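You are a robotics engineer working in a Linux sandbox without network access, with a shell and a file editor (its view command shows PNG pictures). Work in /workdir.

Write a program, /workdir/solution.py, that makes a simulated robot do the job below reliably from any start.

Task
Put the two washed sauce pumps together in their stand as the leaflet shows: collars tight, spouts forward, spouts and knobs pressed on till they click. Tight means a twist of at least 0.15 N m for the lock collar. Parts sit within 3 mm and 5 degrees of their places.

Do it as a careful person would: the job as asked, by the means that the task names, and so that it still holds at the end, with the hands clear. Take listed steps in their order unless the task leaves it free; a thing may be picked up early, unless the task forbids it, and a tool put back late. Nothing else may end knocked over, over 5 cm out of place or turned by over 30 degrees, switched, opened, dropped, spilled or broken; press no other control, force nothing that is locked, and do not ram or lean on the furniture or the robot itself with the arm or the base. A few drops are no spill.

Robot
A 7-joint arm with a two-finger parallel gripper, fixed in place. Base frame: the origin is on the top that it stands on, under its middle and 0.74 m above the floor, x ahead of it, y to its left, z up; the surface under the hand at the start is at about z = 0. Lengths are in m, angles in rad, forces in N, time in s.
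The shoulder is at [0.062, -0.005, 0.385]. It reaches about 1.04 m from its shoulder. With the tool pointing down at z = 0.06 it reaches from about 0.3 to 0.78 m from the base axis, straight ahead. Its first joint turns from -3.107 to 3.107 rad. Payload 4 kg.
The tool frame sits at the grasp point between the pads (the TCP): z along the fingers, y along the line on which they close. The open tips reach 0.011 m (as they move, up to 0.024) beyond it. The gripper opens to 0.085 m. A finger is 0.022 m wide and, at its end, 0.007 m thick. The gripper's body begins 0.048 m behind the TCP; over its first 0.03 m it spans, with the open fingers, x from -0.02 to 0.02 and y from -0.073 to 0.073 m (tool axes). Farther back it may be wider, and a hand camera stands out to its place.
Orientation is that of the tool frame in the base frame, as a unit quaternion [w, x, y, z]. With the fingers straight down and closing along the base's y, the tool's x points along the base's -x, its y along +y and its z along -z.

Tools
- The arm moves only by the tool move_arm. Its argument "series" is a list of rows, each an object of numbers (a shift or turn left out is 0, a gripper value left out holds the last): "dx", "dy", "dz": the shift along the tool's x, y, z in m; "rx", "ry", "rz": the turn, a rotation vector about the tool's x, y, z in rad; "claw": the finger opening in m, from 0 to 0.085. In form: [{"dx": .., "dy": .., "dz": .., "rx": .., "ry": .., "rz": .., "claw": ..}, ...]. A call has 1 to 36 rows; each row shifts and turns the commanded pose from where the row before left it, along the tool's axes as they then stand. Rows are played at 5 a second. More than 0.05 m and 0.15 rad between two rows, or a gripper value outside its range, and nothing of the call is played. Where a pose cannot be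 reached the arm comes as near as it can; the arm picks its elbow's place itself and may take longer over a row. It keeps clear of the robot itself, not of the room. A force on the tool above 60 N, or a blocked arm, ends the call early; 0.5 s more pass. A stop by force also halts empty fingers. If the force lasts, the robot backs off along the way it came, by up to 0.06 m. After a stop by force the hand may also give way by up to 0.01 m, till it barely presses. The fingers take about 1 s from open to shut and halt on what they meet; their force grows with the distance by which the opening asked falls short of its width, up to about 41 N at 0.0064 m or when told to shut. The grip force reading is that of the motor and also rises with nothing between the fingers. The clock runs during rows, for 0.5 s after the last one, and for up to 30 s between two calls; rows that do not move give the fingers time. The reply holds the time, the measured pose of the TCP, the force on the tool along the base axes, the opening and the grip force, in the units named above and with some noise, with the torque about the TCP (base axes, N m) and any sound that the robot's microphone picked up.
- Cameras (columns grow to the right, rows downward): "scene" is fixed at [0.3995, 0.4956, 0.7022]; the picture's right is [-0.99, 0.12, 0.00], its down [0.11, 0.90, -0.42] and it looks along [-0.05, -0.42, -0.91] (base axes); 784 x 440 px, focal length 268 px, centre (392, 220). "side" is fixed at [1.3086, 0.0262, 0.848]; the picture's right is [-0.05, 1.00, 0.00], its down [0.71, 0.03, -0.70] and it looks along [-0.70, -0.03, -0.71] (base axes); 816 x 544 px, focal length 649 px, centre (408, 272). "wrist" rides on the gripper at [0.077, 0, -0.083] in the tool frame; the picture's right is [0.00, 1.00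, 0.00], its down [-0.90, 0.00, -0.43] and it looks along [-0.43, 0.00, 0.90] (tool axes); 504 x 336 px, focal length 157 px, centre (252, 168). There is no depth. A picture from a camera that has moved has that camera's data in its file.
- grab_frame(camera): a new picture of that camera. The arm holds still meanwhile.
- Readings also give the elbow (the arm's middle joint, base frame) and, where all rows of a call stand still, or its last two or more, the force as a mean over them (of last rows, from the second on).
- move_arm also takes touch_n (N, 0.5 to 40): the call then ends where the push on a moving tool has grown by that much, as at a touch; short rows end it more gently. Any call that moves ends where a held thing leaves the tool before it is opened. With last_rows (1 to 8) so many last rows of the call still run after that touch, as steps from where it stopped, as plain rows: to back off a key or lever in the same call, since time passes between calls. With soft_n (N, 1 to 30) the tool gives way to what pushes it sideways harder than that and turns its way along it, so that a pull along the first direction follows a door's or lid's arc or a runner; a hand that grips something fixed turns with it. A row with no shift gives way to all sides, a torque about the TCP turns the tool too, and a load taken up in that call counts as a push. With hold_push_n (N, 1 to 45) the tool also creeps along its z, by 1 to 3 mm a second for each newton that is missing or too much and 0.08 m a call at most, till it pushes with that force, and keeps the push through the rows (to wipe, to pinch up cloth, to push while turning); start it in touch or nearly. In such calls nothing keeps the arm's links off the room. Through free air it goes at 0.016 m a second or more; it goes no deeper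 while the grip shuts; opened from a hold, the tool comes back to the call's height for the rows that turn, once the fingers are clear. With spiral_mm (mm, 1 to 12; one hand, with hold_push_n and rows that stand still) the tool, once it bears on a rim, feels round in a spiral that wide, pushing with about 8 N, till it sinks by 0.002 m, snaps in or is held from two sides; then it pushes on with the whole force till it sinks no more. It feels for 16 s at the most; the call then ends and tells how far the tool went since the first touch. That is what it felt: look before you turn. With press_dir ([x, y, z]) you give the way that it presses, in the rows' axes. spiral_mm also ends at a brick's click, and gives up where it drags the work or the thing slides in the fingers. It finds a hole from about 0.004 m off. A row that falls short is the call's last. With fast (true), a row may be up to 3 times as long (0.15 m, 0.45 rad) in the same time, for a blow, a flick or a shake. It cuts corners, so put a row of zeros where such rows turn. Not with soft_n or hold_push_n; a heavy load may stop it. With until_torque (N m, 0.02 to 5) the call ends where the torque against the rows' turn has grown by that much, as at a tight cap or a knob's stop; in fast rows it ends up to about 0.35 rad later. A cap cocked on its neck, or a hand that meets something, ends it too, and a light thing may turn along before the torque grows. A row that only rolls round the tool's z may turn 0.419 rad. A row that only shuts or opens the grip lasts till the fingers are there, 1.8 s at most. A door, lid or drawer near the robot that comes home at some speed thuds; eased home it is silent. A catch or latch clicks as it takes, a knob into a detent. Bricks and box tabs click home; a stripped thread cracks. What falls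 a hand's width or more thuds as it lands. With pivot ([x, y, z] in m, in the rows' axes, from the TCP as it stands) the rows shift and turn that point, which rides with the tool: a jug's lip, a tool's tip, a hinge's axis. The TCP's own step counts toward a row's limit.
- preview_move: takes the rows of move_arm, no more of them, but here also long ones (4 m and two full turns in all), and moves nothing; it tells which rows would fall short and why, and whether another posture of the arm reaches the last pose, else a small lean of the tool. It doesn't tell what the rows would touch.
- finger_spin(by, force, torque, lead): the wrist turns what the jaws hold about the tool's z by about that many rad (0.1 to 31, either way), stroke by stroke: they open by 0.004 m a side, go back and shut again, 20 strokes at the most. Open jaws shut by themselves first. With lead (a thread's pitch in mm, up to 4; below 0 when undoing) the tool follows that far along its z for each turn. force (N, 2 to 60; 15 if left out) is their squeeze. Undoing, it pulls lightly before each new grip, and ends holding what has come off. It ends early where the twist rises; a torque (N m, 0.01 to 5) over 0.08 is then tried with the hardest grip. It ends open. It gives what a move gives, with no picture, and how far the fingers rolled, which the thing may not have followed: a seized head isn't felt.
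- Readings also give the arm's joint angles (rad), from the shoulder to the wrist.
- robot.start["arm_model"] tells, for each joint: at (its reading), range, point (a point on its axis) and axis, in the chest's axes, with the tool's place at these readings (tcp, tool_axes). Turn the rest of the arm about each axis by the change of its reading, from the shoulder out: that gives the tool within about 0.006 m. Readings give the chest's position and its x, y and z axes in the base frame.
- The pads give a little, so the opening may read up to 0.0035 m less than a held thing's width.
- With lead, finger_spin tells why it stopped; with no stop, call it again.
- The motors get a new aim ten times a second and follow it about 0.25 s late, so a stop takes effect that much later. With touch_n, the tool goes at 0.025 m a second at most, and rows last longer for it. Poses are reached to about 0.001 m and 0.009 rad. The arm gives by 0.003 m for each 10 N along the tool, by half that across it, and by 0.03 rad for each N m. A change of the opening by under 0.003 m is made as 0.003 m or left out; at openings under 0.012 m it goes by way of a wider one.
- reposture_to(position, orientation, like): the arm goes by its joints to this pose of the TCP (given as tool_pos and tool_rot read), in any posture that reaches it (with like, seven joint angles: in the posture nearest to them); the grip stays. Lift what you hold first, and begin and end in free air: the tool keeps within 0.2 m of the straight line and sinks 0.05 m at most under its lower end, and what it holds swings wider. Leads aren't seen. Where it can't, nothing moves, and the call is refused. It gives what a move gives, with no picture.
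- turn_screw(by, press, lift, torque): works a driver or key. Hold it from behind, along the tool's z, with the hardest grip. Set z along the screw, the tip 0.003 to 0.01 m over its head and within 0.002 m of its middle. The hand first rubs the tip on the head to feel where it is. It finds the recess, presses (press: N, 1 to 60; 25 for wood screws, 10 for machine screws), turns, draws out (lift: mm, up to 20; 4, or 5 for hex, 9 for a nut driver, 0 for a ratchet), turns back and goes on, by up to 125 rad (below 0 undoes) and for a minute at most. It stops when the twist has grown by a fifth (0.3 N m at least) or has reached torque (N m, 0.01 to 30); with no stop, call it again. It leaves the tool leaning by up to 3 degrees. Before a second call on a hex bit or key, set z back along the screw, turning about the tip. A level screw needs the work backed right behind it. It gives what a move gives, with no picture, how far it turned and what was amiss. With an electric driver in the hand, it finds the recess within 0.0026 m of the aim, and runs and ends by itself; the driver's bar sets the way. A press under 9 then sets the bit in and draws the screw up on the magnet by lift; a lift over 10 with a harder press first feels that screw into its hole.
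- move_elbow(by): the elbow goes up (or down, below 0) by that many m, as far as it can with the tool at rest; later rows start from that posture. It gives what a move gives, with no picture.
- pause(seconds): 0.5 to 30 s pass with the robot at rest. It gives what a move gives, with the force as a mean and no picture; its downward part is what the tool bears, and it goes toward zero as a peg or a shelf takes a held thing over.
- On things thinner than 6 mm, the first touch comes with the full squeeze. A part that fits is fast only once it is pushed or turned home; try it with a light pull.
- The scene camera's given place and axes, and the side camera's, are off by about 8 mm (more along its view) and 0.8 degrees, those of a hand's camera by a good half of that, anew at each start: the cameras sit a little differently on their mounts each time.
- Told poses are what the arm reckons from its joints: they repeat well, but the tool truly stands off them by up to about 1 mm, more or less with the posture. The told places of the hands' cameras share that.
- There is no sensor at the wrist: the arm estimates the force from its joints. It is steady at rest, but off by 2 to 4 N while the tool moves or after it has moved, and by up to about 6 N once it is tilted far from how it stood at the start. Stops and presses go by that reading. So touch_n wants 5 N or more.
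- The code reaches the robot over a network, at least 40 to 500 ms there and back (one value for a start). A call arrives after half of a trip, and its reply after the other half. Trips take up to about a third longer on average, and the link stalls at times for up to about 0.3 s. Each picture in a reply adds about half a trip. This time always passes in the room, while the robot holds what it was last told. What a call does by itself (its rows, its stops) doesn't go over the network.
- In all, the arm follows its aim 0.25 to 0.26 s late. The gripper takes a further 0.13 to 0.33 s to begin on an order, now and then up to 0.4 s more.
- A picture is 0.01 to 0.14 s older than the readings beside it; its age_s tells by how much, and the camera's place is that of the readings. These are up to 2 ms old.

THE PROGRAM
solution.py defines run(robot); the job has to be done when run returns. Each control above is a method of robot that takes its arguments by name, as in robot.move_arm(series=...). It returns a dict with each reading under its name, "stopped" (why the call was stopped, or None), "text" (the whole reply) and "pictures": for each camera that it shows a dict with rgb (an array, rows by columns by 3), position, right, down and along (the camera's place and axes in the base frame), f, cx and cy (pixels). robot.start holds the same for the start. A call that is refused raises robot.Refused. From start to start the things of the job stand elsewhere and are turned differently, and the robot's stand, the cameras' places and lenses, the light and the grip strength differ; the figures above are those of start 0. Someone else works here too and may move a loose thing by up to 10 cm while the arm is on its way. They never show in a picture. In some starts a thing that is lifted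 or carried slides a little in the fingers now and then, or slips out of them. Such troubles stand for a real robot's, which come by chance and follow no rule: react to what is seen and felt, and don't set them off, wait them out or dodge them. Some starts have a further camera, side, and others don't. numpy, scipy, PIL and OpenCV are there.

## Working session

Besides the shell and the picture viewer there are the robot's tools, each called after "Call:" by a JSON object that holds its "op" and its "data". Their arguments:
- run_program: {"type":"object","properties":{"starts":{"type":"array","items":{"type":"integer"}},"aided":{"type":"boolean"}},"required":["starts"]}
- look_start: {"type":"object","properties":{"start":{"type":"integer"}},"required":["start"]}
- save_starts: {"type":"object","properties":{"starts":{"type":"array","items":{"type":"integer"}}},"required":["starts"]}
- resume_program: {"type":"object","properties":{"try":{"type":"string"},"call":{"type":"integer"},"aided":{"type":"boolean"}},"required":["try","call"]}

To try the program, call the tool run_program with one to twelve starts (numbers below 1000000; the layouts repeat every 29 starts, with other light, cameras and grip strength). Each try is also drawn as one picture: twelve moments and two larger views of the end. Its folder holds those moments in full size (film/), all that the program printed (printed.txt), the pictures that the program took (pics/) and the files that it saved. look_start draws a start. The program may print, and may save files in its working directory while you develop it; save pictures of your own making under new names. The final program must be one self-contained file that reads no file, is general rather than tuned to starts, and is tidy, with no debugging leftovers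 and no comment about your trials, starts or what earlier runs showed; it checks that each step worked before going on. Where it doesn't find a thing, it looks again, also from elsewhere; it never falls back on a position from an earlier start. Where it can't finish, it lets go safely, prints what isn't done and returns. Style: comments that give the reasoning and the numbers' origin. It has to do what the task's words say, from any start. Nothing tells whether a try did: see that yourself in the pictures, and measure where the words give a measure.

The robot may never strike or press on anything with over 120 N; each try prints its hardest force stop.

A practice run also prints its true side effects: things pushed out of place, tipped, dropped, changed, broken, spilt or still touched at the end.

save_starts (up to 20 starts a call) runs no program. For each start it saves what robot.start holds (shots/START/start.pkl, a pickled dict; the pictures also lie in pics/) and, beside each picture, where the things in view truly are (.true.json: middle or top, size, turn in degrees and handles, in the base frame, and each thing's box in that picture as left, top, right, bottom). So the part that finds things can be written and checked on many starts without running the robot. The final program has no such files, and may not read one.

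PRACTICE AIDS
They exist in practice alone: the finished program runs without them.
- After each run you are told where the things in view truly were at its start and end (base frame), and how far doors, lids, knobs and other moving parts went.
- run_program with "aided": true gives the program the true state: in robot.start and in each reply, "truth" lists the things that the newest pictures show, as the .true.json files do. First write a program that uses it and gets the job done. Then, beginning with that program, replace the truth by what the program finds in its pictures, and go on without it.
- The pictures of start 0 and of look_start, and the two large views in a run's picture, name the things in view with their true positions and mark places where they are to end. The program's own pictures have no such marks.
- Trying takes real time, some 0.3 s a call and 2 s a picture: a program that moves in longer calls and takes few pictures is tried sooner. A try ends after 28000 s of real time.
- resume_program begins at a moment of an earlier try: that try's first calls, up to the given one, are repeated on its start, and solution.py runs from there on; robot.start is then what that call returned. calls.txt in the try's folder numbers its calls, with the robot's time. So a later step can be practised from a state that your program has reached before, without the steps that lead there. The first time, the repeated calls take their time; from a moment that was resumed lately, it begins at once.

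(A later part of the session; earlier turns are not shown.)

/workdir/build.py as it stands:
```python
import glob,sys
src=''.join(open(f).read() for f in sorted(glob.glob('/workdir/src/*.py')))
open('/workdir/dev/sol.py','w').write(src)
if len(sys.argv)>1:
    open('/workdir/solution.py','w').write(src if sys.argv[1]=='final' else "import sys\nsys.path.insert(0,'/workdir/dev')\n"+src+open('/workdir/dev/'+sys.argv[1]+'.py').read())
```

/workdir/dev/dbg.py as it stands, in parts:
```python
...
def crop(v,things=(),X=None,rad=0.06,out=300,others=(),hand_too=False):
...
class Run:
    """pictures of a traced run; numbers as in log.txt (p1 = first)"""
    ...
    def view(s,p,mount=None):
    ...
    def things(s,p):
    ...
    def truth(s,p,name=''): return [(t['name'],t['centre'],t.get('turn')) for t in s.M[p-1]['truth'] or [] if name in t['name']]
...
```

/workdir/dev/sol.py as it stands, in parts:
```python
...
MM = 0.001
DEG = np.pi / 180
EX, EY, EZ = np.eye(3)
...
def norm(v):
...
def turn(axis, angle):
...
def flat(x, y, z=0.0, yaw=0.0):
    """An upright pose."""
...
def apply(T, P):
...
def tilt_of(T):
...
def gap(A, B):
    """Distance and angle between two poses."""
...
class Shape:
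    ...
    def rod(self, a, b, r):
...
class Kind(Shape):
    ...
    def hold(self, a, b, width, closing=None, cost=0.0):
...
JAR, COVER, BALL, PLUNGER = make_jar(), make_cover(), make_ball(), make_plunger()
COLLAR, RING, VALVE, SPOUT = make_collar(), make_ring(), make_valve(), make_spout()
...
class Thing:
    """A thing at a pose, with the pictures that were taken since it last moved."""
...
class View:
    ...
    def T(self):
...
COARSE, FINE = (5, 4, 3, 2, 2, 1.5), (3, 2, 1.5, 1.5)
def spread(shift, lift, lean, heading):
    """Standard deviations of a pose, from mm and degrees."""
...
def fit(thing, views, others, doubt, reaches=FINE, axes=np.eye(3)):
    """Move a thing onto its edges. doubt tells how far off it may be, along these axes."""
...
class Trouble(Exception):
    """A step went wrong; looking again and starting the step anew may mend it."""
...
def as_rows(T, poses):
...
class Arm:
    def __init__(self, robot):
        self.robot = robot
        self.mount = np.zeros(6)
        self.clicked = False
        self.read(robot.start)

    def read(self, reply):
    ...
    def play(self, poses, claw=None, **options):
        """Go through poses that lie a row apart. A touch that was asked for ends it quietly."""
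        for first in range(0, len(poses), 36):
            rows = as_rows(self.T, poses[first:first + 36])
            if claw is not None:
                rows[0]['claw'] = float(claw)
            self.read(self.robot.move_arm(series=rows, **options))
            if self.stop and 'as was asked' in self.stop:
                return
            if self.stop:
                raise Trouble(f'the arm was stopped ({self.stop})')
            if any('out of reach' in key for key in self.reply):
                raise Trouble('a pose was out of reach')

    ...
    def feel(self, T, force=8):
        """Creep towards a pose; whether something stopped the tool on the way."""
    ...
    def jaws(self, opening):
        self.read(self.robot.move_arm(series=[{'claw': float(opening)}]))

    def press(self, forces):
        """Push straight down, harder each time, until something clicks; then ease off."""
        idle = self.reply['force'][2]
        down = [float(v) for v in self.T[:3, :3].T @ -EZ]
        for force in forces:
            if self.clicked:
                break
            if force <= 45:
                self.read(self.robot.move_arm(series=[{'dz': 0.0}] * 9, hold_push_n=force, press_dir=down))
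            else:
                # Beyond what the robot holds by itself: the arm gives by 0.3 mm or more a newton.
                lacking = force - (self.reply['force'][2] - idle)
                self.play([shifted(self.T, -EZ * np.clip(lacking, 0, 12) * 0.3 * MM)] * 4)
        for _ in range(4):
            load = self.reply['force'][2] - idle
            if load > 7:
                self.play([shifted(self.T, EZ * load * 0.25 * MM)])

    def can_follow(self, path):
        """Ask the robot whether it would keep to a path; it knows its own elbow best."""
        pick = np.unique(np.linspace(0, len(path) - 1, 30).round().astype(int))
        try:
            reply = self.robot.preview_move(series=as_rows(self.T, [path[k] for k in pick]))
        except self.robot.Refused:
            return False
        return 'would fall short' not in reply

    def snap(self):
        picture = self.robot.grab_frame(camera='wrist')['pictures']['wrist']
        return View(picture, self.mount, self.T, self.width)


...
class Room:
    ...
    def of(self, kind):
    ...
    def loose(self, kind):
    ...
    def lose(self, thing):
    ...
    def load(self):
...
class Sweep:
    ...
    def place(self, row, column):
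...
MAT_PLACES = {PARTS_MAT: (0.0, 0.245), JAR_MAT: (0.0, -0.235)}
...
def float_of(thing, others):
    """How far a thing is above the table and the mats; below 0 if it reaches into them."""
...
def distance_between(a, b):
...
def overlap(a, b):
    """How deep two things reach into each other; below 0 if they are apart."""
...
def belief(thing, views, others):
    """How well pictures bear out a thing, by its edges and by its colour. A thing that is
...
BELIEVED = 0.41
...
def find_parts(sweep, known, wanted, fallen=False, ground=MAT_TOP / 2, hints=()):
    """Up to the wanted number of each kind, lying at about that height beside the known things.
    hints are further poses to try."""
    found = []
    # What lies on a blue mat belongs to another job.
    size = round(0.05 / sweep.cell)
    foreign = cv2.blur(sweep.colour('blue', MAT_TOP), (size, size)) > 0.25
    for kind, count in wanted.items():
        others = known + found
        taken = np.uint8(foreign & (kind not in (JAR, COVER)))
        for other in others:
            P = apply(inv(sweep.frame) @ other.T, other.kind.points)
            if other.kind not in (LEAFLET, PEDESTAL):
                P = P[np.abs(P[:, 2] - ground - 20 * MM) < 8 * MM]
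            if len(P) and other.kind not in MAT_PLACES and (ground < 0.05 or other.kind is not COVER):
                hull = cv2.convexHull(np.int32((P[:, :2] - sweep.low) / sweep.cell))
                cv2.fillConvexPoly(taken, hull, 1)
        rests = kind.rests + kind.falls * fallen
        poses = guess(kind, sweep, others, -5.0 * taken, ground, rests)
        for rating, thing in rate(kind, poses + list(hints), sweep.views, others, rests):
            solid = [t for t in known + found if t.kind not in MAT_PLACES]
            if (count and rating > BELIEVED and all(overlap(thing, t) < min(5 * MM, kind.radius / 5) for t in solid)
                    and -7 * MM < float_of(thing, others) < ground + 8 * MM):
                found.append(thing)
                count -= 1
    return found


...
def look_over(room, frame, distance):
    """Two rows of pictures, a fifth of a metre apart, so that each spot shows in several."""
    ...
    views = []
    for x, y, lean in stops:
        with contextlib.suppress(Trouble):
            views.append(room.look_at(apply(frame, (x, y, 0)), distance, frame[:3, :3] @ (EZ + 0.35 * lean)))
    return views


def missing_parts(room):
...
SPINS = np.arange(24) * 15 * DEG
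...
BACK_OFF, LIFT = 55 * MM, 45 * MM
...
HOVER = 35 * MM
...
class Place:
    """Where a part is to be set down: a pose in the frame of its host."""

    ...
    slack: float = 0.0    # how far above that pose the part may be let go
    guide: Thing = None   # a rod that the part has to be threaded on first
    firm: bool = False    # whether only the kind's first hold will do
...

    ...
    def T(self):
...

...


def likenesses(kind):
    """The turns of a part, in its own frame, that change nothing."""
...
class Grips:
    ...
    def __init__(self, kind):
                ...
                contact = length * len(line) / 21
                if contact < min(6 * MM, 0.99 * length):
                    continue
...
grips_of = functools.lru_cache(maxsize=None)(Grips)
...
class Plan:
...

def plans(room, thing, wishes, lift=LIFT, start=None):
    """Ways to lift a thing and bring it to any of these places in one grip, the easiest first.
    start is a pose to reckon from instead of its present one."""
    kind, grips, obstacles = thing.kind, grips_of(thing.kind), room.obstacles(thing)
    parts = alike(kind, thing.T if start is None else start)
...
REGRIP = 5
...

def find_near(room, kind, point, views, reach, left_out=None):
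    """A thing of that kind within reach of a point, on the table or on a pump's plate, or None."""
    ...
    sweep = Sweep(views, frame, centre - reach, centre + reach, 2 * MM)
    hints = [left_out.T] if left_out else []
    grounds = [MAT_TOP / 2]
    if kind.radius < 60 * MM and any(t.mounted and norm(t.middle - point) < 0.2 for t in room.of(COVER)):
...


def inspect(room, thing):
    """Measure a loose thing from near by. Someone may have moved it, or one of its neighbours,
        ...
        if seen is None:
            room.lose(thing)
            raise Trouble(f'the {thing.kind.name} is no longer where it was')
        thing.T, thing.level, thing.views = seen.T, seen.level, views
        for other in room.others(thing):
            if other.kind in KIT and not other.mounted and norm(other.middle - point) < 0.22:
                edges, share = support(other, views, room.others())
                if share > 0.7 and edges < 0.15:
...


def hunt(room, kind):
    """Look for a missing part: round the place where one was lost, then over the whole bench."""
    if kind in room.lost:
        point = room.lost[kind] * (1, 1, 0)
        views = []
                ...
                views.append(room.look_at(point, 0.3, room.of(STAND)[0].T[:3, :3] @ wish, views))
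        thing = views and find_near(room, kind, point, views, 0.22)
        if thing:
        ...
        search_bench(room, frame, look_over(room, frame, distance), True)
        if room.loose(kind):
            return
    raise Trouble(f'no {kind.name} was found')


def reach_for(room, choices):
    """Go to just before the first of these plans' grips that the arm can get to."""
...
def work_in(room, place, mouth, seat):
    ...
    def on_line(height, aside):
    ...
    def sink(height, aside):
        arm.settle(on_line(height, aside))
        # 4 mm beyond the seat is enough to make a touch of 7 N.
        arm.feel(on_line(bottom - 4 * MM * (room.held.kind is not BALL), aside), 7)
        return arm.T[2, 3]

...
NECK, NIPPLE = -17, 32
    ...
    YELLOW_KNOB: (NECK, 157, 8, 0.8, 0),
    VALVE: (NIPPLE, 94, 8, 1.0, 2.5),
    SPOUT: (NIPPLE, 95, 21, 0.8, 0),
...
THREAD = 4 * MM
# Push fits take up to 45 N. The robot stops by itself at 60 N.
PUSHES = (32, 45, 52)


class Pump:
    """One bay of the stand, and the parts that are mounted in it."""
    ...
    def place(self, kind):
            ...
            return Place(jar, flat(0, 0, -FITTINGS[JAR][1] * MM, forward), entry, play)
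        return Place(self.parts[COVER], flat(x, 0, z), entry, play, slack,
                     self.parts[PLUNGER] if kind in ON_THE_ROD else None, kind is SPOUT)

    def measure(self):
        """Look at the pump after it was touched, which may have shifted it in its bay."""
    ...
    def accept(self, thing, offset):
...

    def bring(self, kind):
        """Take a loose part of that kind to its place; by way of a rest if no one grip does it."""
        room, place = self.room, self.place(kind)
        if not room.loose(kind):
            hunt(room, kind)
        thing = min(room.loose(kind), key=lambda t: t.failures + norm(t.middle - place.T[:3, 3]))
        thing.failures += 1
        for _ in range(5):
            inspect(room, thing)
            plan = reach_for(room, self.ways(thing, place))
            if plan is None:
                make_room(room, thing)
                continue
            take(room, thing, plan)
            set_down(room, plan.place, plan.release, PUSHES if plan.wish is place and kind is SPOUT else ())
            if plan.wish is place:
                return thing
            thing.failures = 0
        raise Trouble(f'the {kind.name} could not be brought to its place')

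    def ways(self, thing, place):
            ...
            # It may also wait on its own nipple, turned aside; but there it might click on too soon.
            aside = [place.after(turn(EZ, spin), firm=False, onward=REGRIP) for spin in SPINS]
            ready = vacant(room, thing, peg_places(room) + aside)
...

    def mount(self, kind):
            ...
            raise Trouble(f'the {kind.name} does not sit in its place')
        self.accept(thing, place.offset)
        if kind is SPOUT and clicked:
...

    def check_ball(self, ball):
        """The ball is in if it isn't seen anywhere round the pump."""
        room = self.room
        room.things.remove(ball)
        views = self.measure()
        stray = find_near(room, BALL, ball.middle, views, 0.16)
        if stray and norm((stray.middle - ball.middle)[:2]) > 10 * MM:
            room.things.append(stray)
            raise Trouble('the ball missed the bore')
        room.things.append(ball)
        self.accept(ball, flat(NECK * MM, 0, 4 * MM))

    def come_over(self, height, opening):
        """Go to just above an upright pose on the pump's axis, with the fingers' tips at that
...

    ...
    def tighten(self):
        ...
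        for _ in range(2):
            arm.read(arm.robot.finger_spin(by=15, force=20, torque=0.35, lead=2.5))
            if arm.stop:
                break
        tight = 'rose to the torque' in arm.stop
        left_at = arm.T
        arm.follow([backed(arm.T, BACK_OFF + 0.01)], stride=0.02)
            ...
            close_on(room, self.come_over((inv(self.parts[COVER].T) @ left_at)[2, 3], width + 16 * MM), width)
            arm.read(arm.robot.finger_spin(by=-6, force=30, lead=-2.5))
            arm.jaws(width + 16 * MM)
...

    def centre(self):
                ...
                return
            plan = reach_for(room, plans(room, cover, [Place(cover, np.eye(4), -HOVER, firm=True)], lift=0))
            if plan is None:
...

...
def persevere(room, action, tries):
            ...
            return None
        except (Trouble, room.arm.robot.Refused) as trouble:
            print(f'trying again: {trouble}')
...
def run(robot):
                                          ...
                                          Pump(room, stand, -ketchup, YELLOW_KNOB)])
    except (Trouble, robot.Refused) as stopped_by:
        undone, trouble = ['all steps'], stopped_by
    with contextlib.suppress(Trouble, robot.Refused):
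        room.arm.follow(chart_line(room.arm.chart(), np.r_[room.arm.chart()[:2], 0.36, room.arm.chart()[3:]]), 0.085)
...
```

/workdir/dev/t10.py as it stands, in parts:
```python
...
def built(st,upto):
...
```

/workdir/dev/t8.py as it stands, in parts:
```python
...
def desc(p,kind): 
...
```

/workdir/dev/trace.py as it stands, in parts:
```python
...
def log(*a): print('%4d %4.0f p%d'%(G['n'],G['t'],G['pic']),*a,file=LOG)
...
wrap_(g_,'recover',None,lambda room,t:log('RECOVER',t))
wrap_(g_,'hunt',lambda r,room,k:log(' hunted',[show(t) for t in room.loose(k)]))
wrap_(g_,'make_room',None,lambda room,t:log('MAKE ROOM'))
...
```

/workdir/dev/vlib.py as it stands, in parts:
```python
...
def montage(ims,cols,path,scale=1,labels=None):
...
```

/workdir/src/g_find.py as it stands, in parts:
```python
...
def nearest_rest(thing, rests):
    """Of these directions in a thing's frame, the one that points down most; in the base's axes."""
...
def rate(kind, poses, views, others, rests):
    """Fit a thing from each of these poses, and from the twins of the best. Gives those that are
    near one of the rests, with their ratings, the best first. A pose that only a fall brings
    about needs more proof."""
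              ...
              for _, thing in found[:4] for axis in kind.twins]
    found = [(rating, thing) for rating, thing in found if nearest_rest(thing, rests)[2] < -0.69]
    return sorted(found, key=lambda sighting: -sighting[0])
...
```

View /tmp/a.png

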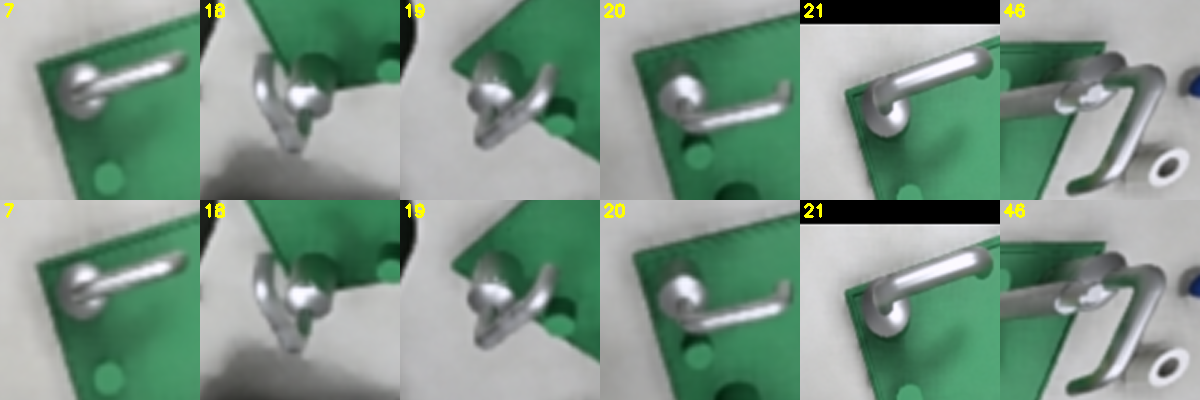

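```bash
cd /workdir && python3 - <<'EOF'
def sub(path,a,b,n=1):
    s=open(path).read(); assert s.count(a)>=1,(path,a); open(path,'w').write(s.replace(a,b) if n==0 else s.replace(a,b,n))
sub('src/g_find.py',"if nearest_rest(thing, rests)[2] < -0.69]","if nearest_rest(thing, rests + [-EZ])[2] < -0.69]")
sub('src/g_find.py',"near one of the rests, with","upright or near one of the rests, with")
EOF
cat > dev/sub.py <<'EOF'
def sub(path,a,b,n=1):
    path='/workdir/src/'+path+'.py' if '/' not in path else path
    s=open(path).read(); assert s.count(a)>=1,(path,a); open(path,'w').write(s.replace(a,b) if n==0 else s.replace(a,b,n))
def between(path,a,b,new):
    path='/workdir/src/'+path+'.py' if '/' not in path else path
    s=open(path).read(); i=s.index(a); j=s.index(b,i) if b else len(s); open(path,'w').write(s[:i]+new+s[j:])
EOF
python3 build.py trace
```

```text
(no output)
```

Call:
{"op": "run_program", "data": {"starts": [7], "aided": true}}

```text
start 7: the program ran to its end; ended at 1617 s after 1064 calls; force stops 0; side effects: none; picture: runs/020_start7/film.png
truly, at the start (base frame, m): sauce jar middle [0.851, -0.244, 0.059], turned -26.0 degrees; pump cover middle [0.617, -0.419, 0.055], turned -165.0 degrees; valve ball middle [0.492, 0.308, 0.009], turned -160.0 degrees; pump plunger middle [0.363, 0.047, 0.077], turned -45.0 degrees; portion ring middle [0.508, 0.252, 0.016], turned -159.0 degrees; outlet valve middle [0.464, -0.1, 0.011], turned -169.0 degrees; sauce jar middle [0.652, 0.104, 0.054], turned -152.0 degrees; pump cover middle [0.637, -0.165, 0.063], turned 130.0 degrees; valve ball middle [0.156, 0.223, 0.009], turned 90.0 degrees; pump plunger middle [0.321, 0.089, 0.077], turned -45.0 degrees; portion ring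 middle [0.196, 0.254, 0.008], turned 52.0 degrees; outlet valve middle [0.419, -0.052, 0.011], turned -167.0 degrees; lock collar middle [0.419, 0.217, 0.017], turned -45.0 degrees; ketchup knob middle [0.368, 0.269, 0.021], turned -45.0 degrees; sauce spout middle [0.293, 0.361, 0.013], turned 75.0 degrees; lock collar middle [0.364, 0.17, 0.017], turned -45.0 degrees
truly, at the end (base frame, m): sauce jar middle [0.514, 0.031, 0.062], turned -45.0 degrees; pump cover middle [0.515, 0.031, 0.081], turned 136.0 degrees; valve ball middle [0.569, -0.051, 0.041], turned -32.0 degrees; pump plunger middle [0.568, -0.051, 0.123], turned -76.0 degrees; portion ring middle [0.568, -0.051, 0.149], turned 47.0 degrees; outlet valve middle [0.604, -0.015, 0.133], turned 100.0 degrees; sauce jar middle [0.582, -0.038, 0.062], turned 134.0 degrees; pump cover middle [0.581, -0.038, 0.081], turned 135.0 degrees; valve ball middle [0.503, 0.019, 0.041], turned -42.0 degrees; pump plunger middle [0.502, 0.018, 0.123], turned 131.0 degrees; portion ring middle [0.502, 0.019, 0.149], turned 17.0 degrees; outlet valve middle [0.537, 0.055, 0.133], turned 0.0 degrees; lock collar middle [0.502, 0.018, 0.132], turned -137.0 degrees; ketchup knob middle [0.568, -0.051, 0.195], turned -109.0 degrees; sauce spout middle [0.564, 0.05, 0.152], turned 80.0 degrees; lock collar middle [0.569, -0.051, 0.132], turned -162.0 degrees
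trying again: the spout is no longer where it was
trying again: no spout was found
trying again: no spout was found
trying again: no spout was found
trying again: no spout was found
trying again: no spout was found
trying again: no spout was found
Stopped, as no spout was found. Not done: spout in place (yellow knob pump), spout pressed on (yellow knob pump), centred at the end (red knob pump), centred at the end (yellow knob pump).
```

```bash
cd /workdir/runs/020_start7 && sed -n '48,400p' log.txt | cut -c1-150 | sed 's/ err\[/ e[/' | grep -v "measured\|inhand" | head -130
```

```text
 186  286 p45  accept ball [566.9 -51.5 142.3] y60 t0.4 rel [-0.1 0.2 104.3]
 186  286 p45 == mount ball real 196
 192  298 p47  seen ball [154.7 222.4 8.0] y-180 t0.0 e[-1.3 -0.6 -1.0] b0.82
 194  304 p47  plan 1.4 w17 lean 20/0 open 39/29 -> cover
 201  315 p48  took ball [155.0 222.1 8.0] y-135 t20.0 e[-0.9 -0.9 -1.0] moved [0.3 -0.3 -0.0] w16.6
 203  319 p49  aim mouth [-0.1 0.3 1.9] seat [-0.1 0.3 -0.1]
 208  325 p49  short -0.3 off [-0.3 -0.2]
 209  327 p49 HEARD thud
 214  332 p51  accept ball [499.4 18.6 142.1] y90 t0.9 rel [0.0 -0.0 103.7]
 214  332 p51 == mount plunger real 224
 220  338 p53  seen plunger [361.5 46.5 75.2] y-18 t0.3 e[-1.6 -0.5 -1.8] b0.58
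 222  340 p53  plan 0.0 w12 lean 0/0 open 34/24 -> cover
 229  351 p54  took plunger [361.2 46.2 74.8] y87 t0.3 e[-1.9 -1.0 -2.2] moved [-0.2 -0.2 -0.4] w11.8
 231  354 p55  aim mouth [0.3 -0.1 82.0] seat [0.3 -0.1 -0.0]
 236  364 p55  short -1.5 off [1.4 -0.1]
 242  372 p57  accept plunger [568.2 -52.3 121.5] y61 t0.3 e[-0.6 -1.5 -1.5] rel [-1.3 -0.9 -0.6]
 242  372 p57 == mount plunger real 255
 248  380 p59  seen plunger [319.7 87.6 75.6] y111 t0.6 e[-1.2 -1.7 -1.4] b0.57
 250  382 p59  plan 0.3 w12 lean 1/0 open 34/24 -> cover
 257  392 p60  took plunger [320.0 87.8 75.3] y-84 t0.5 e[-1.1 -1.5 -1.8] moved [0.1 0.2 -0.4] w11.8
 259  399 p61  aim mouth [0.4 -0.3 82.0] seat [0.4 -0.3 -0.0]
 264  410 p61  short -0.9 off [1.1 1.1]
 270  416 p63  accept plunger [500.1 18.4 121.6] y90 t0.5 e[-2.1 -1.9 -1.5] rel [-0.7 -1.0 -0.9]
 270  416 p63 == mount collar real 288
 276  422 p65  seen collar [362.8 169.0 17.0] y68 t0.0 e[-1.2 -1.0 -0.0] b0.73
 278  425 p65  plan 0.0 w43 lean 0/0 open 65/55 -> cover
 285  436 p66  took collar [362.9 169.0 17.0] y173 t0.0 e[-1.1 -1.0 -0.0] moved [0.1 -0.0 -0.0] w42.5
 287  441 p67  aim mouth [0.2 -0.2 64.1] seat [0.8 -0.1 0.1]
 298  457 p67  short -1.3 off [-1.1 -1.2]
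 304  465 p69  accept collar [567.7 -53.6 134.2] y61 t1.3 e[-1.3 -0.6 -1.8] rel [-1.6 0.5 -1.7]
 304  465 p69 == tighten  real 337
 317  552 p71  collar high -1.2
 317  552 p71 == centre  real 452
 317  552 p71  no plan
 317  552 p71 == mount collar real 453
 323  559 p73  seen collar [417.9 216.2 17.0] y-70 t0.0 e[-1.1 -0.8 -0.0] b0.72
 325  562 p73  plan 0.0 w43 lean 0/0 open 65/55 -> cover
 332  573 p74  took collar [417.8 216.1 17.0] y-175 t0.0 e[-1.2 -0.9 -0.0] moved [-0.1 -0.1 -0.0] w42.5
 334  578 p75  aim mouth [0.3 0.7 64.0] seat [0.1 0.3 -0.0]
 349  598 p75  short -1.4 off [-0.4 -1.0]
 355  605 p77  accept collar [500.0 18.8 134.7] y90 t1.6 e[-1.0 -0.2 -1.3] rel [-1.9 -0.1 -1.4]
 355  605 p77 == tighten  real 518
 368  693 p79  collar high -0.6
 368  693 p79 == centre  real 640
 368  693 p79 == mount ring real 640
 374  699 p81  seen ring [506.9 251.7 16.0] y-11 t0.0 e[-1.2 -0.3 -0.0] b0.73
 376  702 p81  plan 0.2 w24 lean 0/0 open 46/36 -> cover
 383  713 p82  took ring [507.1 251.6 15.9] y-146 t0.0 e[-0.9 -0.3 -0.1] moved [0.2 0.0 -0.0] w23.3
 385  718 p83  aim mouth [-0.4 -0.8 50.1] seat [0.5 -0.0 0.1]
 390  727 p83  short -1.2 off [-1.0 0.3]
 396  735 p85  accept ring [566.1 -51.1 147.8] y59 t0.4 e[-1.9 -1.1 -1.2] rel [-1.7 0.8 -1.5]
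 396  735 p85 == mount ring real 675
 402  742 p87  seen ring [195.1 253.5 8.0] y18 t0.0 e[-0.9 -0.5 -0.0] b0.67
 404  745 p87  plan 0.4 w24 lean 0/1 open 46/36 -> cover
 411  755 p88  took ring [195.0 253.4 7.9] y123 t0.0 e[-0.9 -0.6 -0.1] moved [-0.1 -0.1 -0.0] w23.7
 413  759 p89  aim mouth [-0.8 -1.3 50.0] seat [-0.1 -0.5 0.0]
 418  768 p89  short -0.8 off [0.2 0.5]
 424  774 p91  accept ring [500.6 18.1 147.5] y91 t0.5 e[-1.4 -0.9 -1.5] rel [-1.6 -0.1 -1.8]
 424  774 p91 == mount red knob real 708
 430  781 p93  seen red knob [366.0 267.7 21.0] y-84 t0.0 e[-2.0 -1.3 -0.0] b0.82
 432  783 p93  plan 0.0 w36 lean 0/0 open 58/48 -> cover
 439  794 p94  took red knob [366.2 267.5 20.9] y126 t0.0 e[-1.8 -1.5 -0.1] moved [0.2 -0.1 -0.0] w35.2
 441  797 p95  aim mouth [-0.5 0.2 8.1] seat [0.2 0.1 0.1]
 443  801 p95  short -1.4 off [-0.2 0.1]
 449  808 p97  accept red knob [566.0 -51.3 195.1] y60 t0.6 e[-1.9 -0.2 -0.9] rel [-1.8 0.4 -1.1]
 449  808 p97 == press_knob  real 731
 457  819 p97 HEARD snap
 462  825 p97 == mount yellow knob real 756
 468  832 p99  seen yellow knob [383.2 89.6 21.0] y-42 t0.0 b0.84
 470  835 p99  plan 0.1 w36 lean 0/1 open 58/48 -> cover
 477  846 p100  took yellow knob [383.2 89.4 21.0] y108 t0.0 moved [-0.1 -0.1 -0.0] w35.2
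 479  848 p101  aim mouth [-1.2 -1.3 8.0] seat [-0.2 -0.2 0.0]
 494  866 p101  short -1.0 off [-0.2 -1.3]
 500  872 p103  accept yellow knob [500.2 18.2 195.4] y91 t0.7 rel [-1.9 0.5 -0.7]
 500  872 p103 == press_knob  real 797
 509  886 p103 HEARD snap
 513  891 p103 == mount valve real 827
 519  899 p105  seen valve [462.5 -101.0 11.0] y151 t0.0 e[-1.5 -1.0 -0.0] b0.78
 521  905 p105  plan 1.3 w13 lean 0/0 open 35/25 -> cover
 528  915 p106  took valve [462.2 -101.0 11.0] y166 t0.0 e[-1.8 -1.0 0.0] moved [-0.3 -0.0 0.0] w13.3
 530  920 p107  aim mouth [0.1 -0.0 8.1] seat [0.1 -0.0 0.1]
 533  925 p107  short 1.5 off [1.4 -0.1]
 539  931 p109  accept valve [602.5 -15.8 132.6] y74 t0.4 e[-1.5 -0.8 -0.5] rel [0.5 -0.3 1.5]
 539  931 p109 == mount valve real 863
 545  941 p111  seen valve [417.7 -52.6 11.0] y-151 t0.0 e[-1.3 -0.6 -0.0] b0.78
 547  946 p111  plan 1.3 w13 lean 0/1 open 35/25 -> cover
 554  956 p112  took valve [417.7 -52.8 11.0] y-91 t0.0 e[-1.3 -0.8 0.0] moved [-0.0 -0.1 0.0] w13.3
 556  963 p113  aim mouth [0.9 0.0 8.0] seat [0.9 0.0 0.0]
 561  970 p113  short 1.3 off [1.1 0.1]
 567  977 p115  accept valve [536.0 54.2 132.8] y76 t0.8 e[-1.0 -0.8 -0.2] rel [0.1 -0.4 2.3]
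 567  977 p115 == mount spout real 901
 573  983 p117  seen spout [244.0 170.4 36.4] y45 t2.8 b0.58
 575  990 p117  plan 0.8 w11 lean 18/15 open 33/23 -> cover
 582 1001 p118  took spout [244.3 170.2 37.7] y45 t1.6 moved [0.3 -0.2 1.3] w10.7
 584 1005 p119  aim mouth [-0.2 -0.5 21.0] seat [-0.2 -0.5 -0.0]
 589 1012 p119  short -1.3 off [0.6 0.3]
 590 1015 p119 HEARD snap
 599 1027 p121  accept spout [620.5 1.5 150.9] y45 t0.3 rel [1.6 -0.3 -1.8]
 599 1027 p121 == mount spout real 956
 605 1034 p123  seen spout [291.8 362.2 14.5] y169 t100.7 e[-0.3 -2.2 3.1] b0.52
 607 1043 p123  plan 18.6 w30 lean 41/60 open 52/42 -> cover rest t1
 614 1054 p124  took spout [292.3 362.2 15.3] y171 t104.4 e[0.3 -2.6 3.9] moved [0.4 -0.0 0.8] w29.6
 616 1060 p125  aim mouth [-0.4 0.4 20.9] seat [-0.4 0.4 -0.1]
 618 1062 p126  aim mouth [0.1 0.8 21.0] seat [0.1 0.8 0.0]
 623 1070 p126  short 0.6 off [-0.0 0.2]
 631 1078 p128 !! inspect the spout is no longer where it was
 631 1078 p128 RECOVER the spout is no longer where it was
 703 1163 p152 !! hunt no spout was found
 703 1163 p152 RECOVER no spout was found
 775 1252 p176 !! hunt no spout was found
 775 1252 p176 RECOVER no spout was found
 847 1342 p200 !! hunt no spout was found
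 847 1342 p200 RECOVER no spout was found
 919 1432 p224 !! hunt no spout was found
 919 1432 p224 RECOVER no spout was found
 991 1522 p248 !! hunt no spout was found
 991 1522 p248 RECOVER no spout was found
1063 1611 p272 !! hunt no spout was found
1063 1611 p272 RECOVER no spout was found
1064 1617 p272 end real 1415
```

```bash
cd /workdir/runs/020_start7 && grep "measured cover" log.txt | cut -c1-130 | awk 'NR%2==1' ; sed -n '/^53[0-9] /p' moves.txt; grep -n "finger_spin" moves.txt; cd /workdir/dev; python3 -c "
from dbg import *
R=Run('020')
print([(p,R.truth(p,'valve')[-2:]) for p in (108,114,120)])
print([t['name'] for t in R.M[108]['truth']]); print(R.M[108]['truth'][0])
X=[t for t in R.things(52) if t.kind is COVER][1]; 
from PIL import Image
ims=[crop(R.view(p),[],apply(c.T,(-0.017,0,0.11)),0.05,250) for p in (50,51,52) for c in R.things(52) if c.kind is COVER]
X=apply(R.things(122)[0].T,(0,0,0)); c=[t for t in R.things(122) if t.kind is COVER]
ims+=[crop(R.view(p),[],apply(c[k].T,(0.02,0,0.11)),0.06,250) for p,k in ((108,0),(109,0),(115,1),(121,0),(127,1),(128,1))]
montage(ims,6,'/tmp/a.png')
"; grep -l "outlet valve" ../runs/01[0-6]*/printed.txt; grep -h "outlet valve" ../runs/01[0-6]*/printed.txt | tail -5 | cut -c1-300
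```

```text
 186  286 p45  measured cover [579.1 -39.2 80.6] y46 t0.2 err[-0.9 -1.3 -0.5] off[-1.8 1.3]
 242  372 p57  measured cover [580.4 -39.0 80.7] y46 t0.2 err[-1.7 -1.2 -0.4] off[-0.8 0.5]
 304  465 p69  measured cover [580.9 -40.6 81.0] y46 t0.2 err[-1.1 -0.7 -0.0] off[-1.6 -1.0]
 355  605 p77  measured cover [512.6 32.0 80.9] y45 t0.5 err[-1.1 0.1 0.1] off[0.8 1.1]
 396  735 p85  measured cover [579.8 -38.5 81.4] y45 t0.1 err[-1.2 -0.5 0.4] off[-1.0 1.3]
 449  808 p97  measured cover [579.5 -38.4 81.2] y45 t0.1 err[-1.5 -0.4 0.2] off[-1.2 1.6]
 539  931 p109  measured cover [579.2 -38.5 81.1] y45 t0.1 err[-1.8 -0.5 0.1] off[-1.5 1.7]
 599 1027 p121  measured cover [579.4 -39.0 81.3] y45 t0.0 err[-1.6 -1.0 0.3] off[-1.7 1.2]
531 922.1 move_arm 4  [602.6 -14.5 163.3] F [0.3, -0.4, 0.8] w13.3   
532 923.0 move_arm 1  [602.7 -14.6 163.6] F [1.7, -1.8, 1.2] w13.3   
533 924.9 move_arm 4 {'touch_n': 7} [603.9 -14.6 153.9] F [2.0, -0.7, 2.6] w13.3  stopped in row 4: the force on the tool changed by as much as was aske 
534 926.2 move_arm 1  [603.0 -14.1 153.9] F [0.9, -0.7, 1.8] w24.8   
535 928.0 move_arm 5  [601.6 -15.8 209.1] F [0.4, -1.0, -0.8] w24.8   
538 931.4 move_arm 10  [570.7 12.3 214.0] F [0.9, -0.2, 1.3] w24.8   
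191:312 547.0 finger_spin 0 {'by': 15, 'force': 20, 'torque': 0.35, 'lead': 2.5} [569.3 -53.0 152.4] F [1.0, -0.3, -0.8] w64.0  the twist at the wrist rose to the torque asked for 12.706
228:363 687.9 finger_spin 0 {'by': 15, 'force': 20, 'torque': 0.35, 'lead': 2.5} [500.3 19.0 152.1] F [1.5, -1.0, -0.1] w62.9  the twist at the wrist rose to the torque asked for 12.654
[(108, [('valve ball', [0.503, 0.019, 0.041], None), ('outlet valve', [0.419, -0.052, 0.011], None)]), (114, [('valve ball', [0.503, 0.019, 0.041], None), ('outlet valve', [0.537, 0.055, 0.133], None)]), (120, [('valve ball', [0.503, 0.019, 0.041], None), ('outlet valve', [0.537, 0.055, 0.133], None)])]
['sauce jar', 'pump cover', 'valve ball', 'pump plunger', 'portion ring', 'outlet valve', 'sauce jar', 'pump cover', 'valve ball', 'pump plunger', 'portion ring', 'outlet valve', 'lock collar', 'ketchup knob', 'sauce spout', 'lock collar']
{'name': 'sauce jar', 'centre': [0.515, 0.031, 0.062], 'size': [0.058, 0.108, 0.108], 'yaw': -45.0, 'tilt': 0, 'foot_top_z': [0.008, 0.116]}
../runs/015_start4/printed.txt
../runs/016_start4/printed.txt
0.5906319618225098 {'stopped': None, 'text': 'every row is in reach', 'every row is in reach': '', 'truth': [{'name': 'sauce jar', 'centre': [0.547, -0.073, 0.062], 'size': [0.058, 0.108, 0.108], 'yaw': 133.0, 'tilt': 0, 'foot_top_z': [0.008, 0.116]}, {'name': 'pump cover', 'centre': [0.737, -0.382,
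   truth outlet valve [0.57, -0.049, 0.162] 49.0 1 [0.151, 0.174]
   truth outlet valve [0.567, -0.05, 0.131] 49.0 1 [0.12, 0.142]
   truth outlet valve [0.567, -0.051, 0.131] 49.0 0 [0.12, 0.142]
   truth outlet valve [0.358, 0.338, 0.007] 45.0 90 [-0.003, 0.017]
```

View /tmp/a.png

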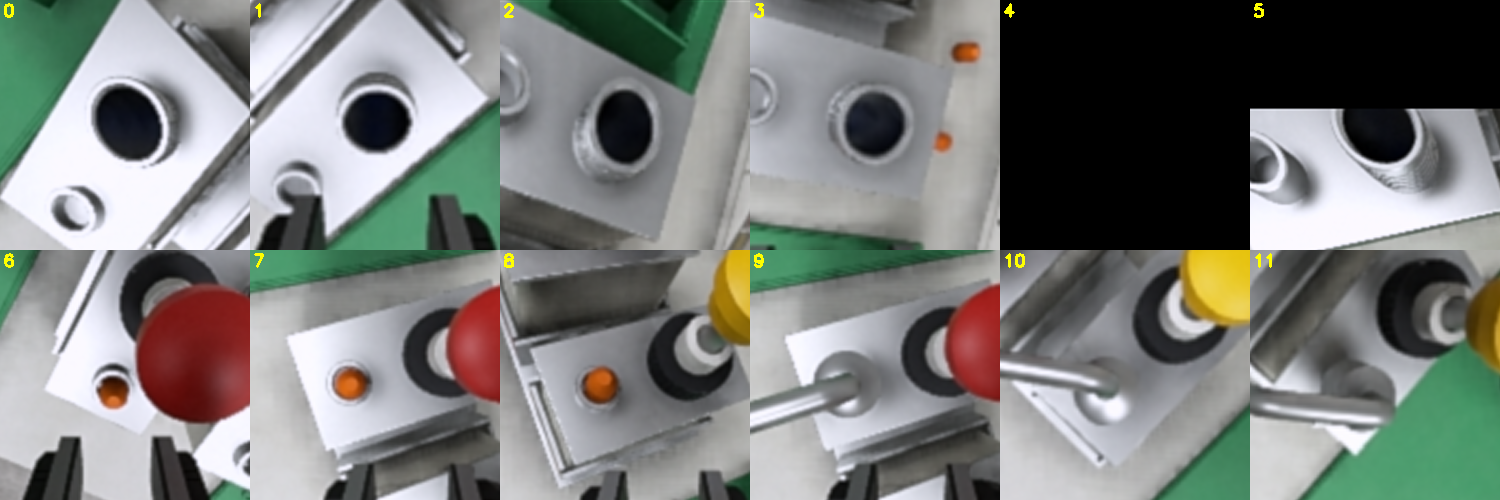

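```bash
cd /workdir; grep -v "^0\.[0-9]* {" runs/016_start4/printed.txt | cut -c1-260 | head -24; cd dev; python3 -c "
from dbg import *
R=Run('020')
for t in R.M[126]['truth']: print(t['name'],t['centre'],t['tilt'],t['foot_top_z'])"
```

```text
   truth outlet valve [0.57, -0.049, 0.162] 49.0 1 [0.151, 0.174]
valve above 285.6 [0.569, -0.0516, 0.1661] F [-2.2, 1.6, 3.0] T [-0.46, -0.31, 0.15] w 0.0133  {}
spiral 304.0 [0.5645, -0.0516, 0.1549] F [3.0, -4.0, 11.3] T [0.26, -0.42, 0.2] w 0.0133  {'the tool went since the first touch': [-0.005, 0.0005, -0.0014]}
t: 304.0
tool_pos: [0.5645, -0.0516, 0.1549]
tool_rot: [0.009, -0.383, 0.924, -0.005]
force: [3.0, -4.0, 11.3]
mean force: [-1.64, 0.55, 9.34]
torque: [0.26, -0.42, 0.2]
gripper_width: 0.0133
gripper_force: 44.9
joint angles: [0.194, 0.784, 0.483, 1.655, -0.475, 0.801, -1.855]
elbow: [0.355, 0.0521, 0.681]
joints allow a turn about the tool's z of: [1.571, -6.109]
the tool went since the first touch: [-0.005, 0.0005, -0.0014]
chest position: [-0.0001, -0.0002, 0.3849]
chest axes: [[1.0, 0.0, 0.0002], [0.0, 1.0, 0.0], [-0.0002, 0.0, 1.0]]
   truth outlet valve [0.567, -0.05, 0.131] 49.0 1 [0.12, 0.142]
valve open 307.6 [0.5645, -0.0519, 0.1547] F [-1.4, -1.5, 1.9] T [0.22, -0.27, 0.17] w 0.0296  {}
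   truth outlet valve [0.567, -0.051, 0.131] 49.0 0 [0.12, 0.142]
over 318.2 [0.24, 0.0881, 0.2668] F [-0.8, 0.1, 0.7] T [-0.05, -0.06, 0.0] w 0.0397  {}
[0.417, 0.243, -0.18, 2.187, 0.126, 1.07, 0.11]
at 323.0 [0.2405, 0.09, 0.0658] F [-3.3, -0.4, 0.7] T [0.05, -0.22, 0.18] w 0.0397  {}
[0.546, 0.822, -0.031, 2.335, 0.295, 0.337, -0.084]
sauce jar [0.514, 0.031, 0.062] 0 [0.008, 0.116]
pump cover [0.515, 0.031, 0.081] 0 [0.026, 0.136]
valve ball [0.569, -0.051, 0.041] 34 [0.029, 0.052]
pump plunger [0.568, -0.051, 0.123] 0 [0.054, 0.191]
portion ring [0.568, -0.051, 0.149] 0 [0.141, 0.157]
outlet valve [0.604, -0.015, 0.133] 1 [0.122, 0.144]
sauce jar [0.582, -0.038, 0.062] 0 [0.008, 0.116]
pump cover [0.581, -0.038, 0.081] 0 [0.026, 0.136]
valve ball [0.503, 0.019, 0.041] 30 [0.027, 0.054]
pump plunger [0.502, 0.018, 0.123] 0 [0.054, 0.191]
portion ring [0.502, 0.019, 0.149] 0 [0.141, 0.157]
outlet valve [0.537, 0.055, 0.133] 1 [0.122, 0.144]
lock collar [0.502, 0.018, 0.132] 0 [0.123, 0.141]
ketchup knob [0.568, -0.051, 0.195] 0 [0.182, 0.208]
sauce spout [0.564, 0.05, 0.152] 6 [0.116, 0.188]
lock collar [0.569, -0.051, 0.132] 0 [0.123, 0.141]
```

```bash
cd /workdir && cat > /tmp/e.py <<'EOF'
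import sys; sys.path.insert(0,'/workdir/dev')
from sub import *
sub('i_grasp','if contact < min(6 * MM, 0.99 * length):','if contact < min(5 * MM, 0.99 * length):')
sub('k_job','VALVE: (NIPPLE, 94, 8, 1.0, 2.5),','VALVE: (NIPPLE, 94, 8, 1.0, 0),')
sub('k_job','''# Push fits take up to 45 N. The robot stops by itself at 60 N.
PUSHES = (32, 45, 52)
''','''# Push fits take up to 45 N. The robot stops by itself at 60 N.
PUSHES = (32, 45, 52)
# What is pushed home while it is still held. A valve is only snug, and doesn't click.
PUSHED_HOME = {SPOUT: PUSHES, VALVE: (18,)}
''')
sub('k_job',"PUSHES if plan.wish is place and kind is SPOUT else ())","PUSHED_HOME.get(kind, ()) if plan.wish is place else ())")
between('g_find',"            solid = [t for t in known + found","                found.append(thing)",'''            # A part that is still at a hinted pose may well be on a peg or a rod.
            stayed = any(norm(thing.middle - apply(T, kind.middle)) < 6 * MM for T in hints)
            solid = [t for t in known + found if t.kind not in MAT_PLACES]
            if count and rating > BELIEVED and (stayed or (
                    all(overlap(thing, t) < min(5 * MM, kind.radius / 5) for t in solid)
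                    and -7 * MM < float_of(thing, others) < ground + 8 * MM)):
''')
# gentle parking on the nipple
sub('i_grasp','''    guide: Thing = None ''','''    beyond: float = 4 * MM  # how far the hand aims past it; that is enough to make a touch of 7 N
    guide: Thing = None ''')
sub('j_handle','''        # 4 mm beyond the seat is enough to make a touch of 7 N.
        arm.feel(on_line(bottom - 4 * MM * (room.held.kind is not BALL), aside), 7)''','''        arm.feel(on_line(bottom - place.beyond, aside), 7)''')
sub('k_job','''entry, play, slack,
                     self.parts[PLUNGER]''','''entry, play, slack, 4 * MM * (kind is not BALL),
                     self.parts[PLUNGER]''')
sub('k_job',"firm=False, onward=REGRIP)","firm=False, beyond=0, onward=REGRIP)")
sub('i_grasp','def plans(room, thing, wishes, lift=LIFT, start=None):','def plans(room, thing, wishes, lift=LIFT, start=None, along=None):')
sub('i_grasp','''    start is a pose to reckon from instead of its present one."""
    kind, grips, obstacles = thing.kind, grips_of(thing.kind), room.obstacles(thing)''','''    start is a pose to reckon from instead of its present one, along a thing that goes with it."""
    kind, grips, obstacles = thing.kind, grips_of(thing.kind), room.obstacles(thing, along)''')
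sub('k_job',"plan = reach_for(room, plans(room, cover, [Place(cover, np.eye(4), -HOVER, firm=True)], lift=0))",
 "stay = [Place(cover, np.eye(4), -HOVER, firm=True)]\n            plan = reach_for(room, plans(room, cover, stay, 0, along=self.parts[JAR]))")
EOF
python3 /tmp/e.py; python3 build.py; cd dev; cat > t11.py <<'EOF'
from t10 import *
for st in (7,0,4):
  for upto in (RING,0):
    room,stand,pumps=built(st,upto)
    for p in pumps:
        c=p.parts[COVER]; pl=next(plans(room,c,[Place(c,np.eye(4),-HOVER,firm=True)],0,along=p.parts[JAR]),None)
        print(st,upto and 'ring',pl and (desc(pl,COVER),np.round(stand.T[:3,:3].T@pl.tool[:3,2],2)))
        if not upto:
            c=p.parts[SPOUT]; pl=next(plans(room,c,[Place(c,np.eye(4),-HOVER,firm=True)],0),None); print('  spout',pl and desc(pl,SPOUT))
EOF
python3 t11.py
```

```text
7 ring ('0.7 h0 15/15 g11/6', array([-0.26,  0.  , -0.97]))
7 ring ('0.7 h0 15/15 g11/6', array([-0.26,  0.  , -0.97]))
7 0 ('4.9 h0 45/45 g11/6', array([ 0.71, -0.  , -0.71]))
  spout 0.1 h0 0/0 g11/6
7 0 ('4.4 h0 45/45 g11/6', array([ 0.71, -0.  , -0.71]))
  spout 0.1 h0 0/0 g11/6
0 ring ('0.7 h0 15/15 g11/6', array([-0.26, -0.  , -0.97]))
0 ring ('0.7 h0 15/15 g11/6', array([-0.26, -0.  , -0.97]))
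0 0 ('6.2 h0 45/45 g11/6', array([ 0.71,  0.  , -0.71]))
  spout 0.1 h0 0/0 g11/6
0 0 ('4.9 h0 45/45 g11/6', array([ 0.71,  0.  , -0.71]))
  spout 0.1 h0 0/0 g11/6
4 ring ('0.7 h0 15/15 g11/6', array([-0.26,  0.  , -0.97]))
4 ring ('0.7 h0 15/15 g11/6', array([-0.26,  0.  , -0.97]))
4 0 ('4.7 h0 45/45 g11/6', array([ 0.71, -0.  , -0.71]))
  spout 0.1 h0 0/0 g11/6
4 0 ('4.7 h0 45/45 g11/6', array([ 0.71, -0.  , -0.71]))
  spout 0.1 h0 0/0 g11/6
```

```bash
cd /workdir && cat > /tmp/e.py <<'EOF'
import sys; sys.path.insert(0,'/workdir/dev')
from sub import *
# one way to call the robot
sub('e_arm','''        self.clicked = False
        self.read(robot.start)
''','''        self.clicked = self.shut = False
        self.read(robot.start)

    def call(self, control, **arguments):
        try:
            return getattr(self.robot, control)(**arguments)
        except self.robot.Refused as refusal:
            raise Trouble(f'{control} was refused ({refusal})') from refusal

    def move(self, rows, **options):
        self.read(self.call('move_arm', series=rows, **options))
''')
sub('e_arm',"self.read(self.robot.move_arm(series=rows, **options))","self.move(rows, **options)")
sub('e_arm',"        self.read(self.robot.move_arm(series=[{'claw': float(opening)}]))","        self.shut = opening == 0\n        self.move([{'claw': float(opening)}])")
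sub('e_arm',"self.read(self.robot.move_arm(series=[{'dz': 0.0}] * 9, hold_push_n=force, press_dir=down))","self.move([{'dz': 0.0}] * 9, hold_push_n=force, press_dir=down)")
sub('e_arm','''        try:
            reply = self.robot.preview_move(series=as_rows(self.T, [path[k] for k in pick]))
        except self.robot.Refused:
            return False
        return 'would fall short' not in reply
''','''        with contextlib.suppress(Trouble):
            rows = as_rows(self.T, [path[k] for k in pick])
            return 'would fall short' not in self.call('preview_move', series=rows)
        return False
''')
sub('e_arm',"self.robot.grab_frame(camera='wrist')","self.call('grab_frame', camera='wrist')")
sub('e_arm','''    def can_follow(''','''    def spin(self, **arguments):
        """Turn what is in the fingers, stroke by stroke; whether it came to the twist asked for."""
        self.read(self.call('finger_spin', **arguments))
        return 'rose to the torque' in self.stop

    def can_follow(''')
sub('k_job','''            arm.read(arm.robot.finger_spin(by=15, force=20, torque=0.35, lead=2.5))
            if arm.stop:
                break
        tight = 'rose to the torque' in arm.stop
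''','''            tight = arm.spin(by=15, force=20, torque=0.35, lead=2.5)
            if arm.stop:
                break
        arm.jaws(width + 20 * MM)
''')
sub('k_job',"arm.read(arm.robot.finger_spin(by=-6, force=30, lead=-2.5))","arm.spin(by=-6, force=30, lead=-2.5)")
sub('k_job',"except (Trouble, room.arm.robot.Refused) as trouble:","except Trouble as trouble:")
sub('k_job',"except (Trouble, robot.Refused) as stopped_by:","except Trouble as stopped_by:")
sub('k_job',"contextlib.suppress(Trouble, robot.Refused)","contextlib.suppress(Trouble)")
sub('k_job','''        room.lose(thing)
        arm.jaws(min(room.hold[2] + 12 * MM, 0.085))
    with contextlib.suppress(Trouble):
''','''        room.lose(thing)
    if arm.shut:
        with contextlib.suppress(Trouble):
            arm.jaws(min(max(arm.width + 10 * MM, 0.02), 0.085))
    with contextlib.suppress(Trouble):
''')
# hunting with hints
sub('j_handle','def find_near(room, kind, point, views, reach, left_out=None):','def find_near(room, kind, point, views, reach, left_out=None, hints=()):')
sub('j_handle',"    hints = [left_out.T] if left_out else []\n","    hints = [left_out.T] if left_out else hints\n")
sub('j_handle','def hunt(room, kind):','def hunt(room, kind, hints):')
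sub('j_handle','''then over the whole bench."""''','''then over the whole bench.
    hints are poses that it may have dropped into."""
    count = len(room.of(kind))''')
sub('j_handle',"find_near(room, kind, point, views, 0.22)","find_near(room, kind, point, views, 0.22, hints=hints)")
sub('j_handle',"        if room.loose(kind):\n            return\n","        if len(room.of(kind)) > count:\n            return\n")
between('k_job','    def bring(self, kind):','            plan = reach_for(room, self.ways','''    def sits(self, thing):
        """Whether a thing's pose is that of its place. Small parts show their lean poorly, but
        can't lean much without standing high."""
        kind, T = thing.kind, self.place(thing.kind).T
        askew = min(gap(T @ like, thing.T)[1] for like in likenesses(kind)) if kind.turns else tilt_of(thing.T)
        return norm(thing.middle - apply(T, kind.middle)) < 4 * MM and askew < max(4 * DEG, 4 * MM / kind.radius)

    def choose(self, kind):
        """The loose part to take next. One that went missing is looked for first, lest it be in the way."""
        room, place = self.room, self.place(kind)
        if kind in missing_parts(room):
            try:
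                hunt(room, kind, [place.T @ like for like in likenesses(kind if kind is not SPOUT else BALL)
                                  ][:24 * kind.turns or 1])
            except Trouble:
                if not room.loose(kind):
                    raise
        return min(room.loose(kind), key=lambda t: t.failures + norm(t.middle - place.T[:3, 3])
                   - 9 * (distance_between(t, place.host) < 5 * MM))

    def bring(self, kind):
        """Take a loose part of that kind to its place; by way of a rest if no one grip does it."""
        room, place, thing = self.room, self.place(kind), self.choose(kind)
        thing.failures += 1
        for _ in range(5):
            inspect(room, thing)
            if self.sits(thing):
                return thing
''')
sub('k_job','''                hunt(room, kind, [place.T @ like for like in likenesses(kind if kind is not SPOUT else BALL)
                                  ][:24 * kind.turns or 1])''','''                hunt(room, kind, [place.T @ turn(EZ, spin) for spin in SPINS[:24 if kind is SPOUT else 1]])''')
between('k_job','''        room, place = self.room, self.place(kind)
        thing = self.bring(kind)''','''        self.accept(thing, place.offset)''','''        room, place = self.room, self.place(kind)
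        room.arm.clicked = False
        if kind is BALL:
            # One that slipped right over the bore has most likely fallen in.
            over = BALL in missing_parts(room) and norm((room.lost.get(BALL, 9) - place.T[:3, 3])[:2]) < 10 * MM
            return self.check_ball(None if over else self.bring(BALL))
        thing = self.bring(kind)
        clicked = room.arm.clicked
        views = self.measure()
        others = room.others(thing)
        fit(thing, views, others, spread(2, 3, 2, 3), COARSE)
        thing.views = views
        if not clicked and belief(thing, views, others) < 0.25:
            room.lose(thing)
            raise Trouble(f'the {kind.name} is not seen in its place')
        if not clicked and not self.sits(thing):
            raise Trouble(f'the {kind.name} does not sit right')
''')
between('k_job','    def check_ball(','    def come_over(','''    def check_ball(self, ball):
        """The bore is too dark to see into. The ball is in if it isn't seen anywhere round the pump."""
        room, point = self.room, self.place(BALL).T[:3, 3]
        room.things = room.others(ball)
        room.lost.pop(BALL, None)
        views = self.measure()
        stray = find_near(room, BALL, point, views, 0.16)
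        room.things.append(stray or Thing(BALL, np.eye(4)))
        if stray:
            raise Trouble('the ball missed the bore')
        self.accept(room.things[-1], flat(NECK * MM, 0, 6 * MM))

''')
sub('/workdir/dev/trace.py',"lambda r,room,k:log(' hunted'","lambda r,room,k,h:log(' hunted'")
EOF
python3 /tmp/e.py; python3 build.py trace; cd dev; python3 -c "
import json,glob,collections
print(collections.Counter(t['name'] for f in glob.glob('/workdir/shots/*/pics/*.true.json') for t in json.load(open(f))['things']))"; python3 t8.py 4
```

```text
Counter({'sauce jar': 240, 'pump cover': 240, 'pump plunger': 240, 'portion ring': 240, 'lock collar': 240, 'valve ball': 237, 'outlet valve': 237, 'ketchup knob': 120, 'sauce spout': 120, 'mustard knob': 6})
4 23s  ring [-9 33] t0 ->  6.3 h0 45/45 g11/6 2s
    valve [16 37] t89 -> par0 8.0 h0 60/30 g11/6 ->  2.5 h0 0/0 g11/6 6s
    spout [ 4 46] t103 -> cov0 9.0 h1 44/60 g11/6 ->  0.5 h0 15/15 g11/6 4s
```

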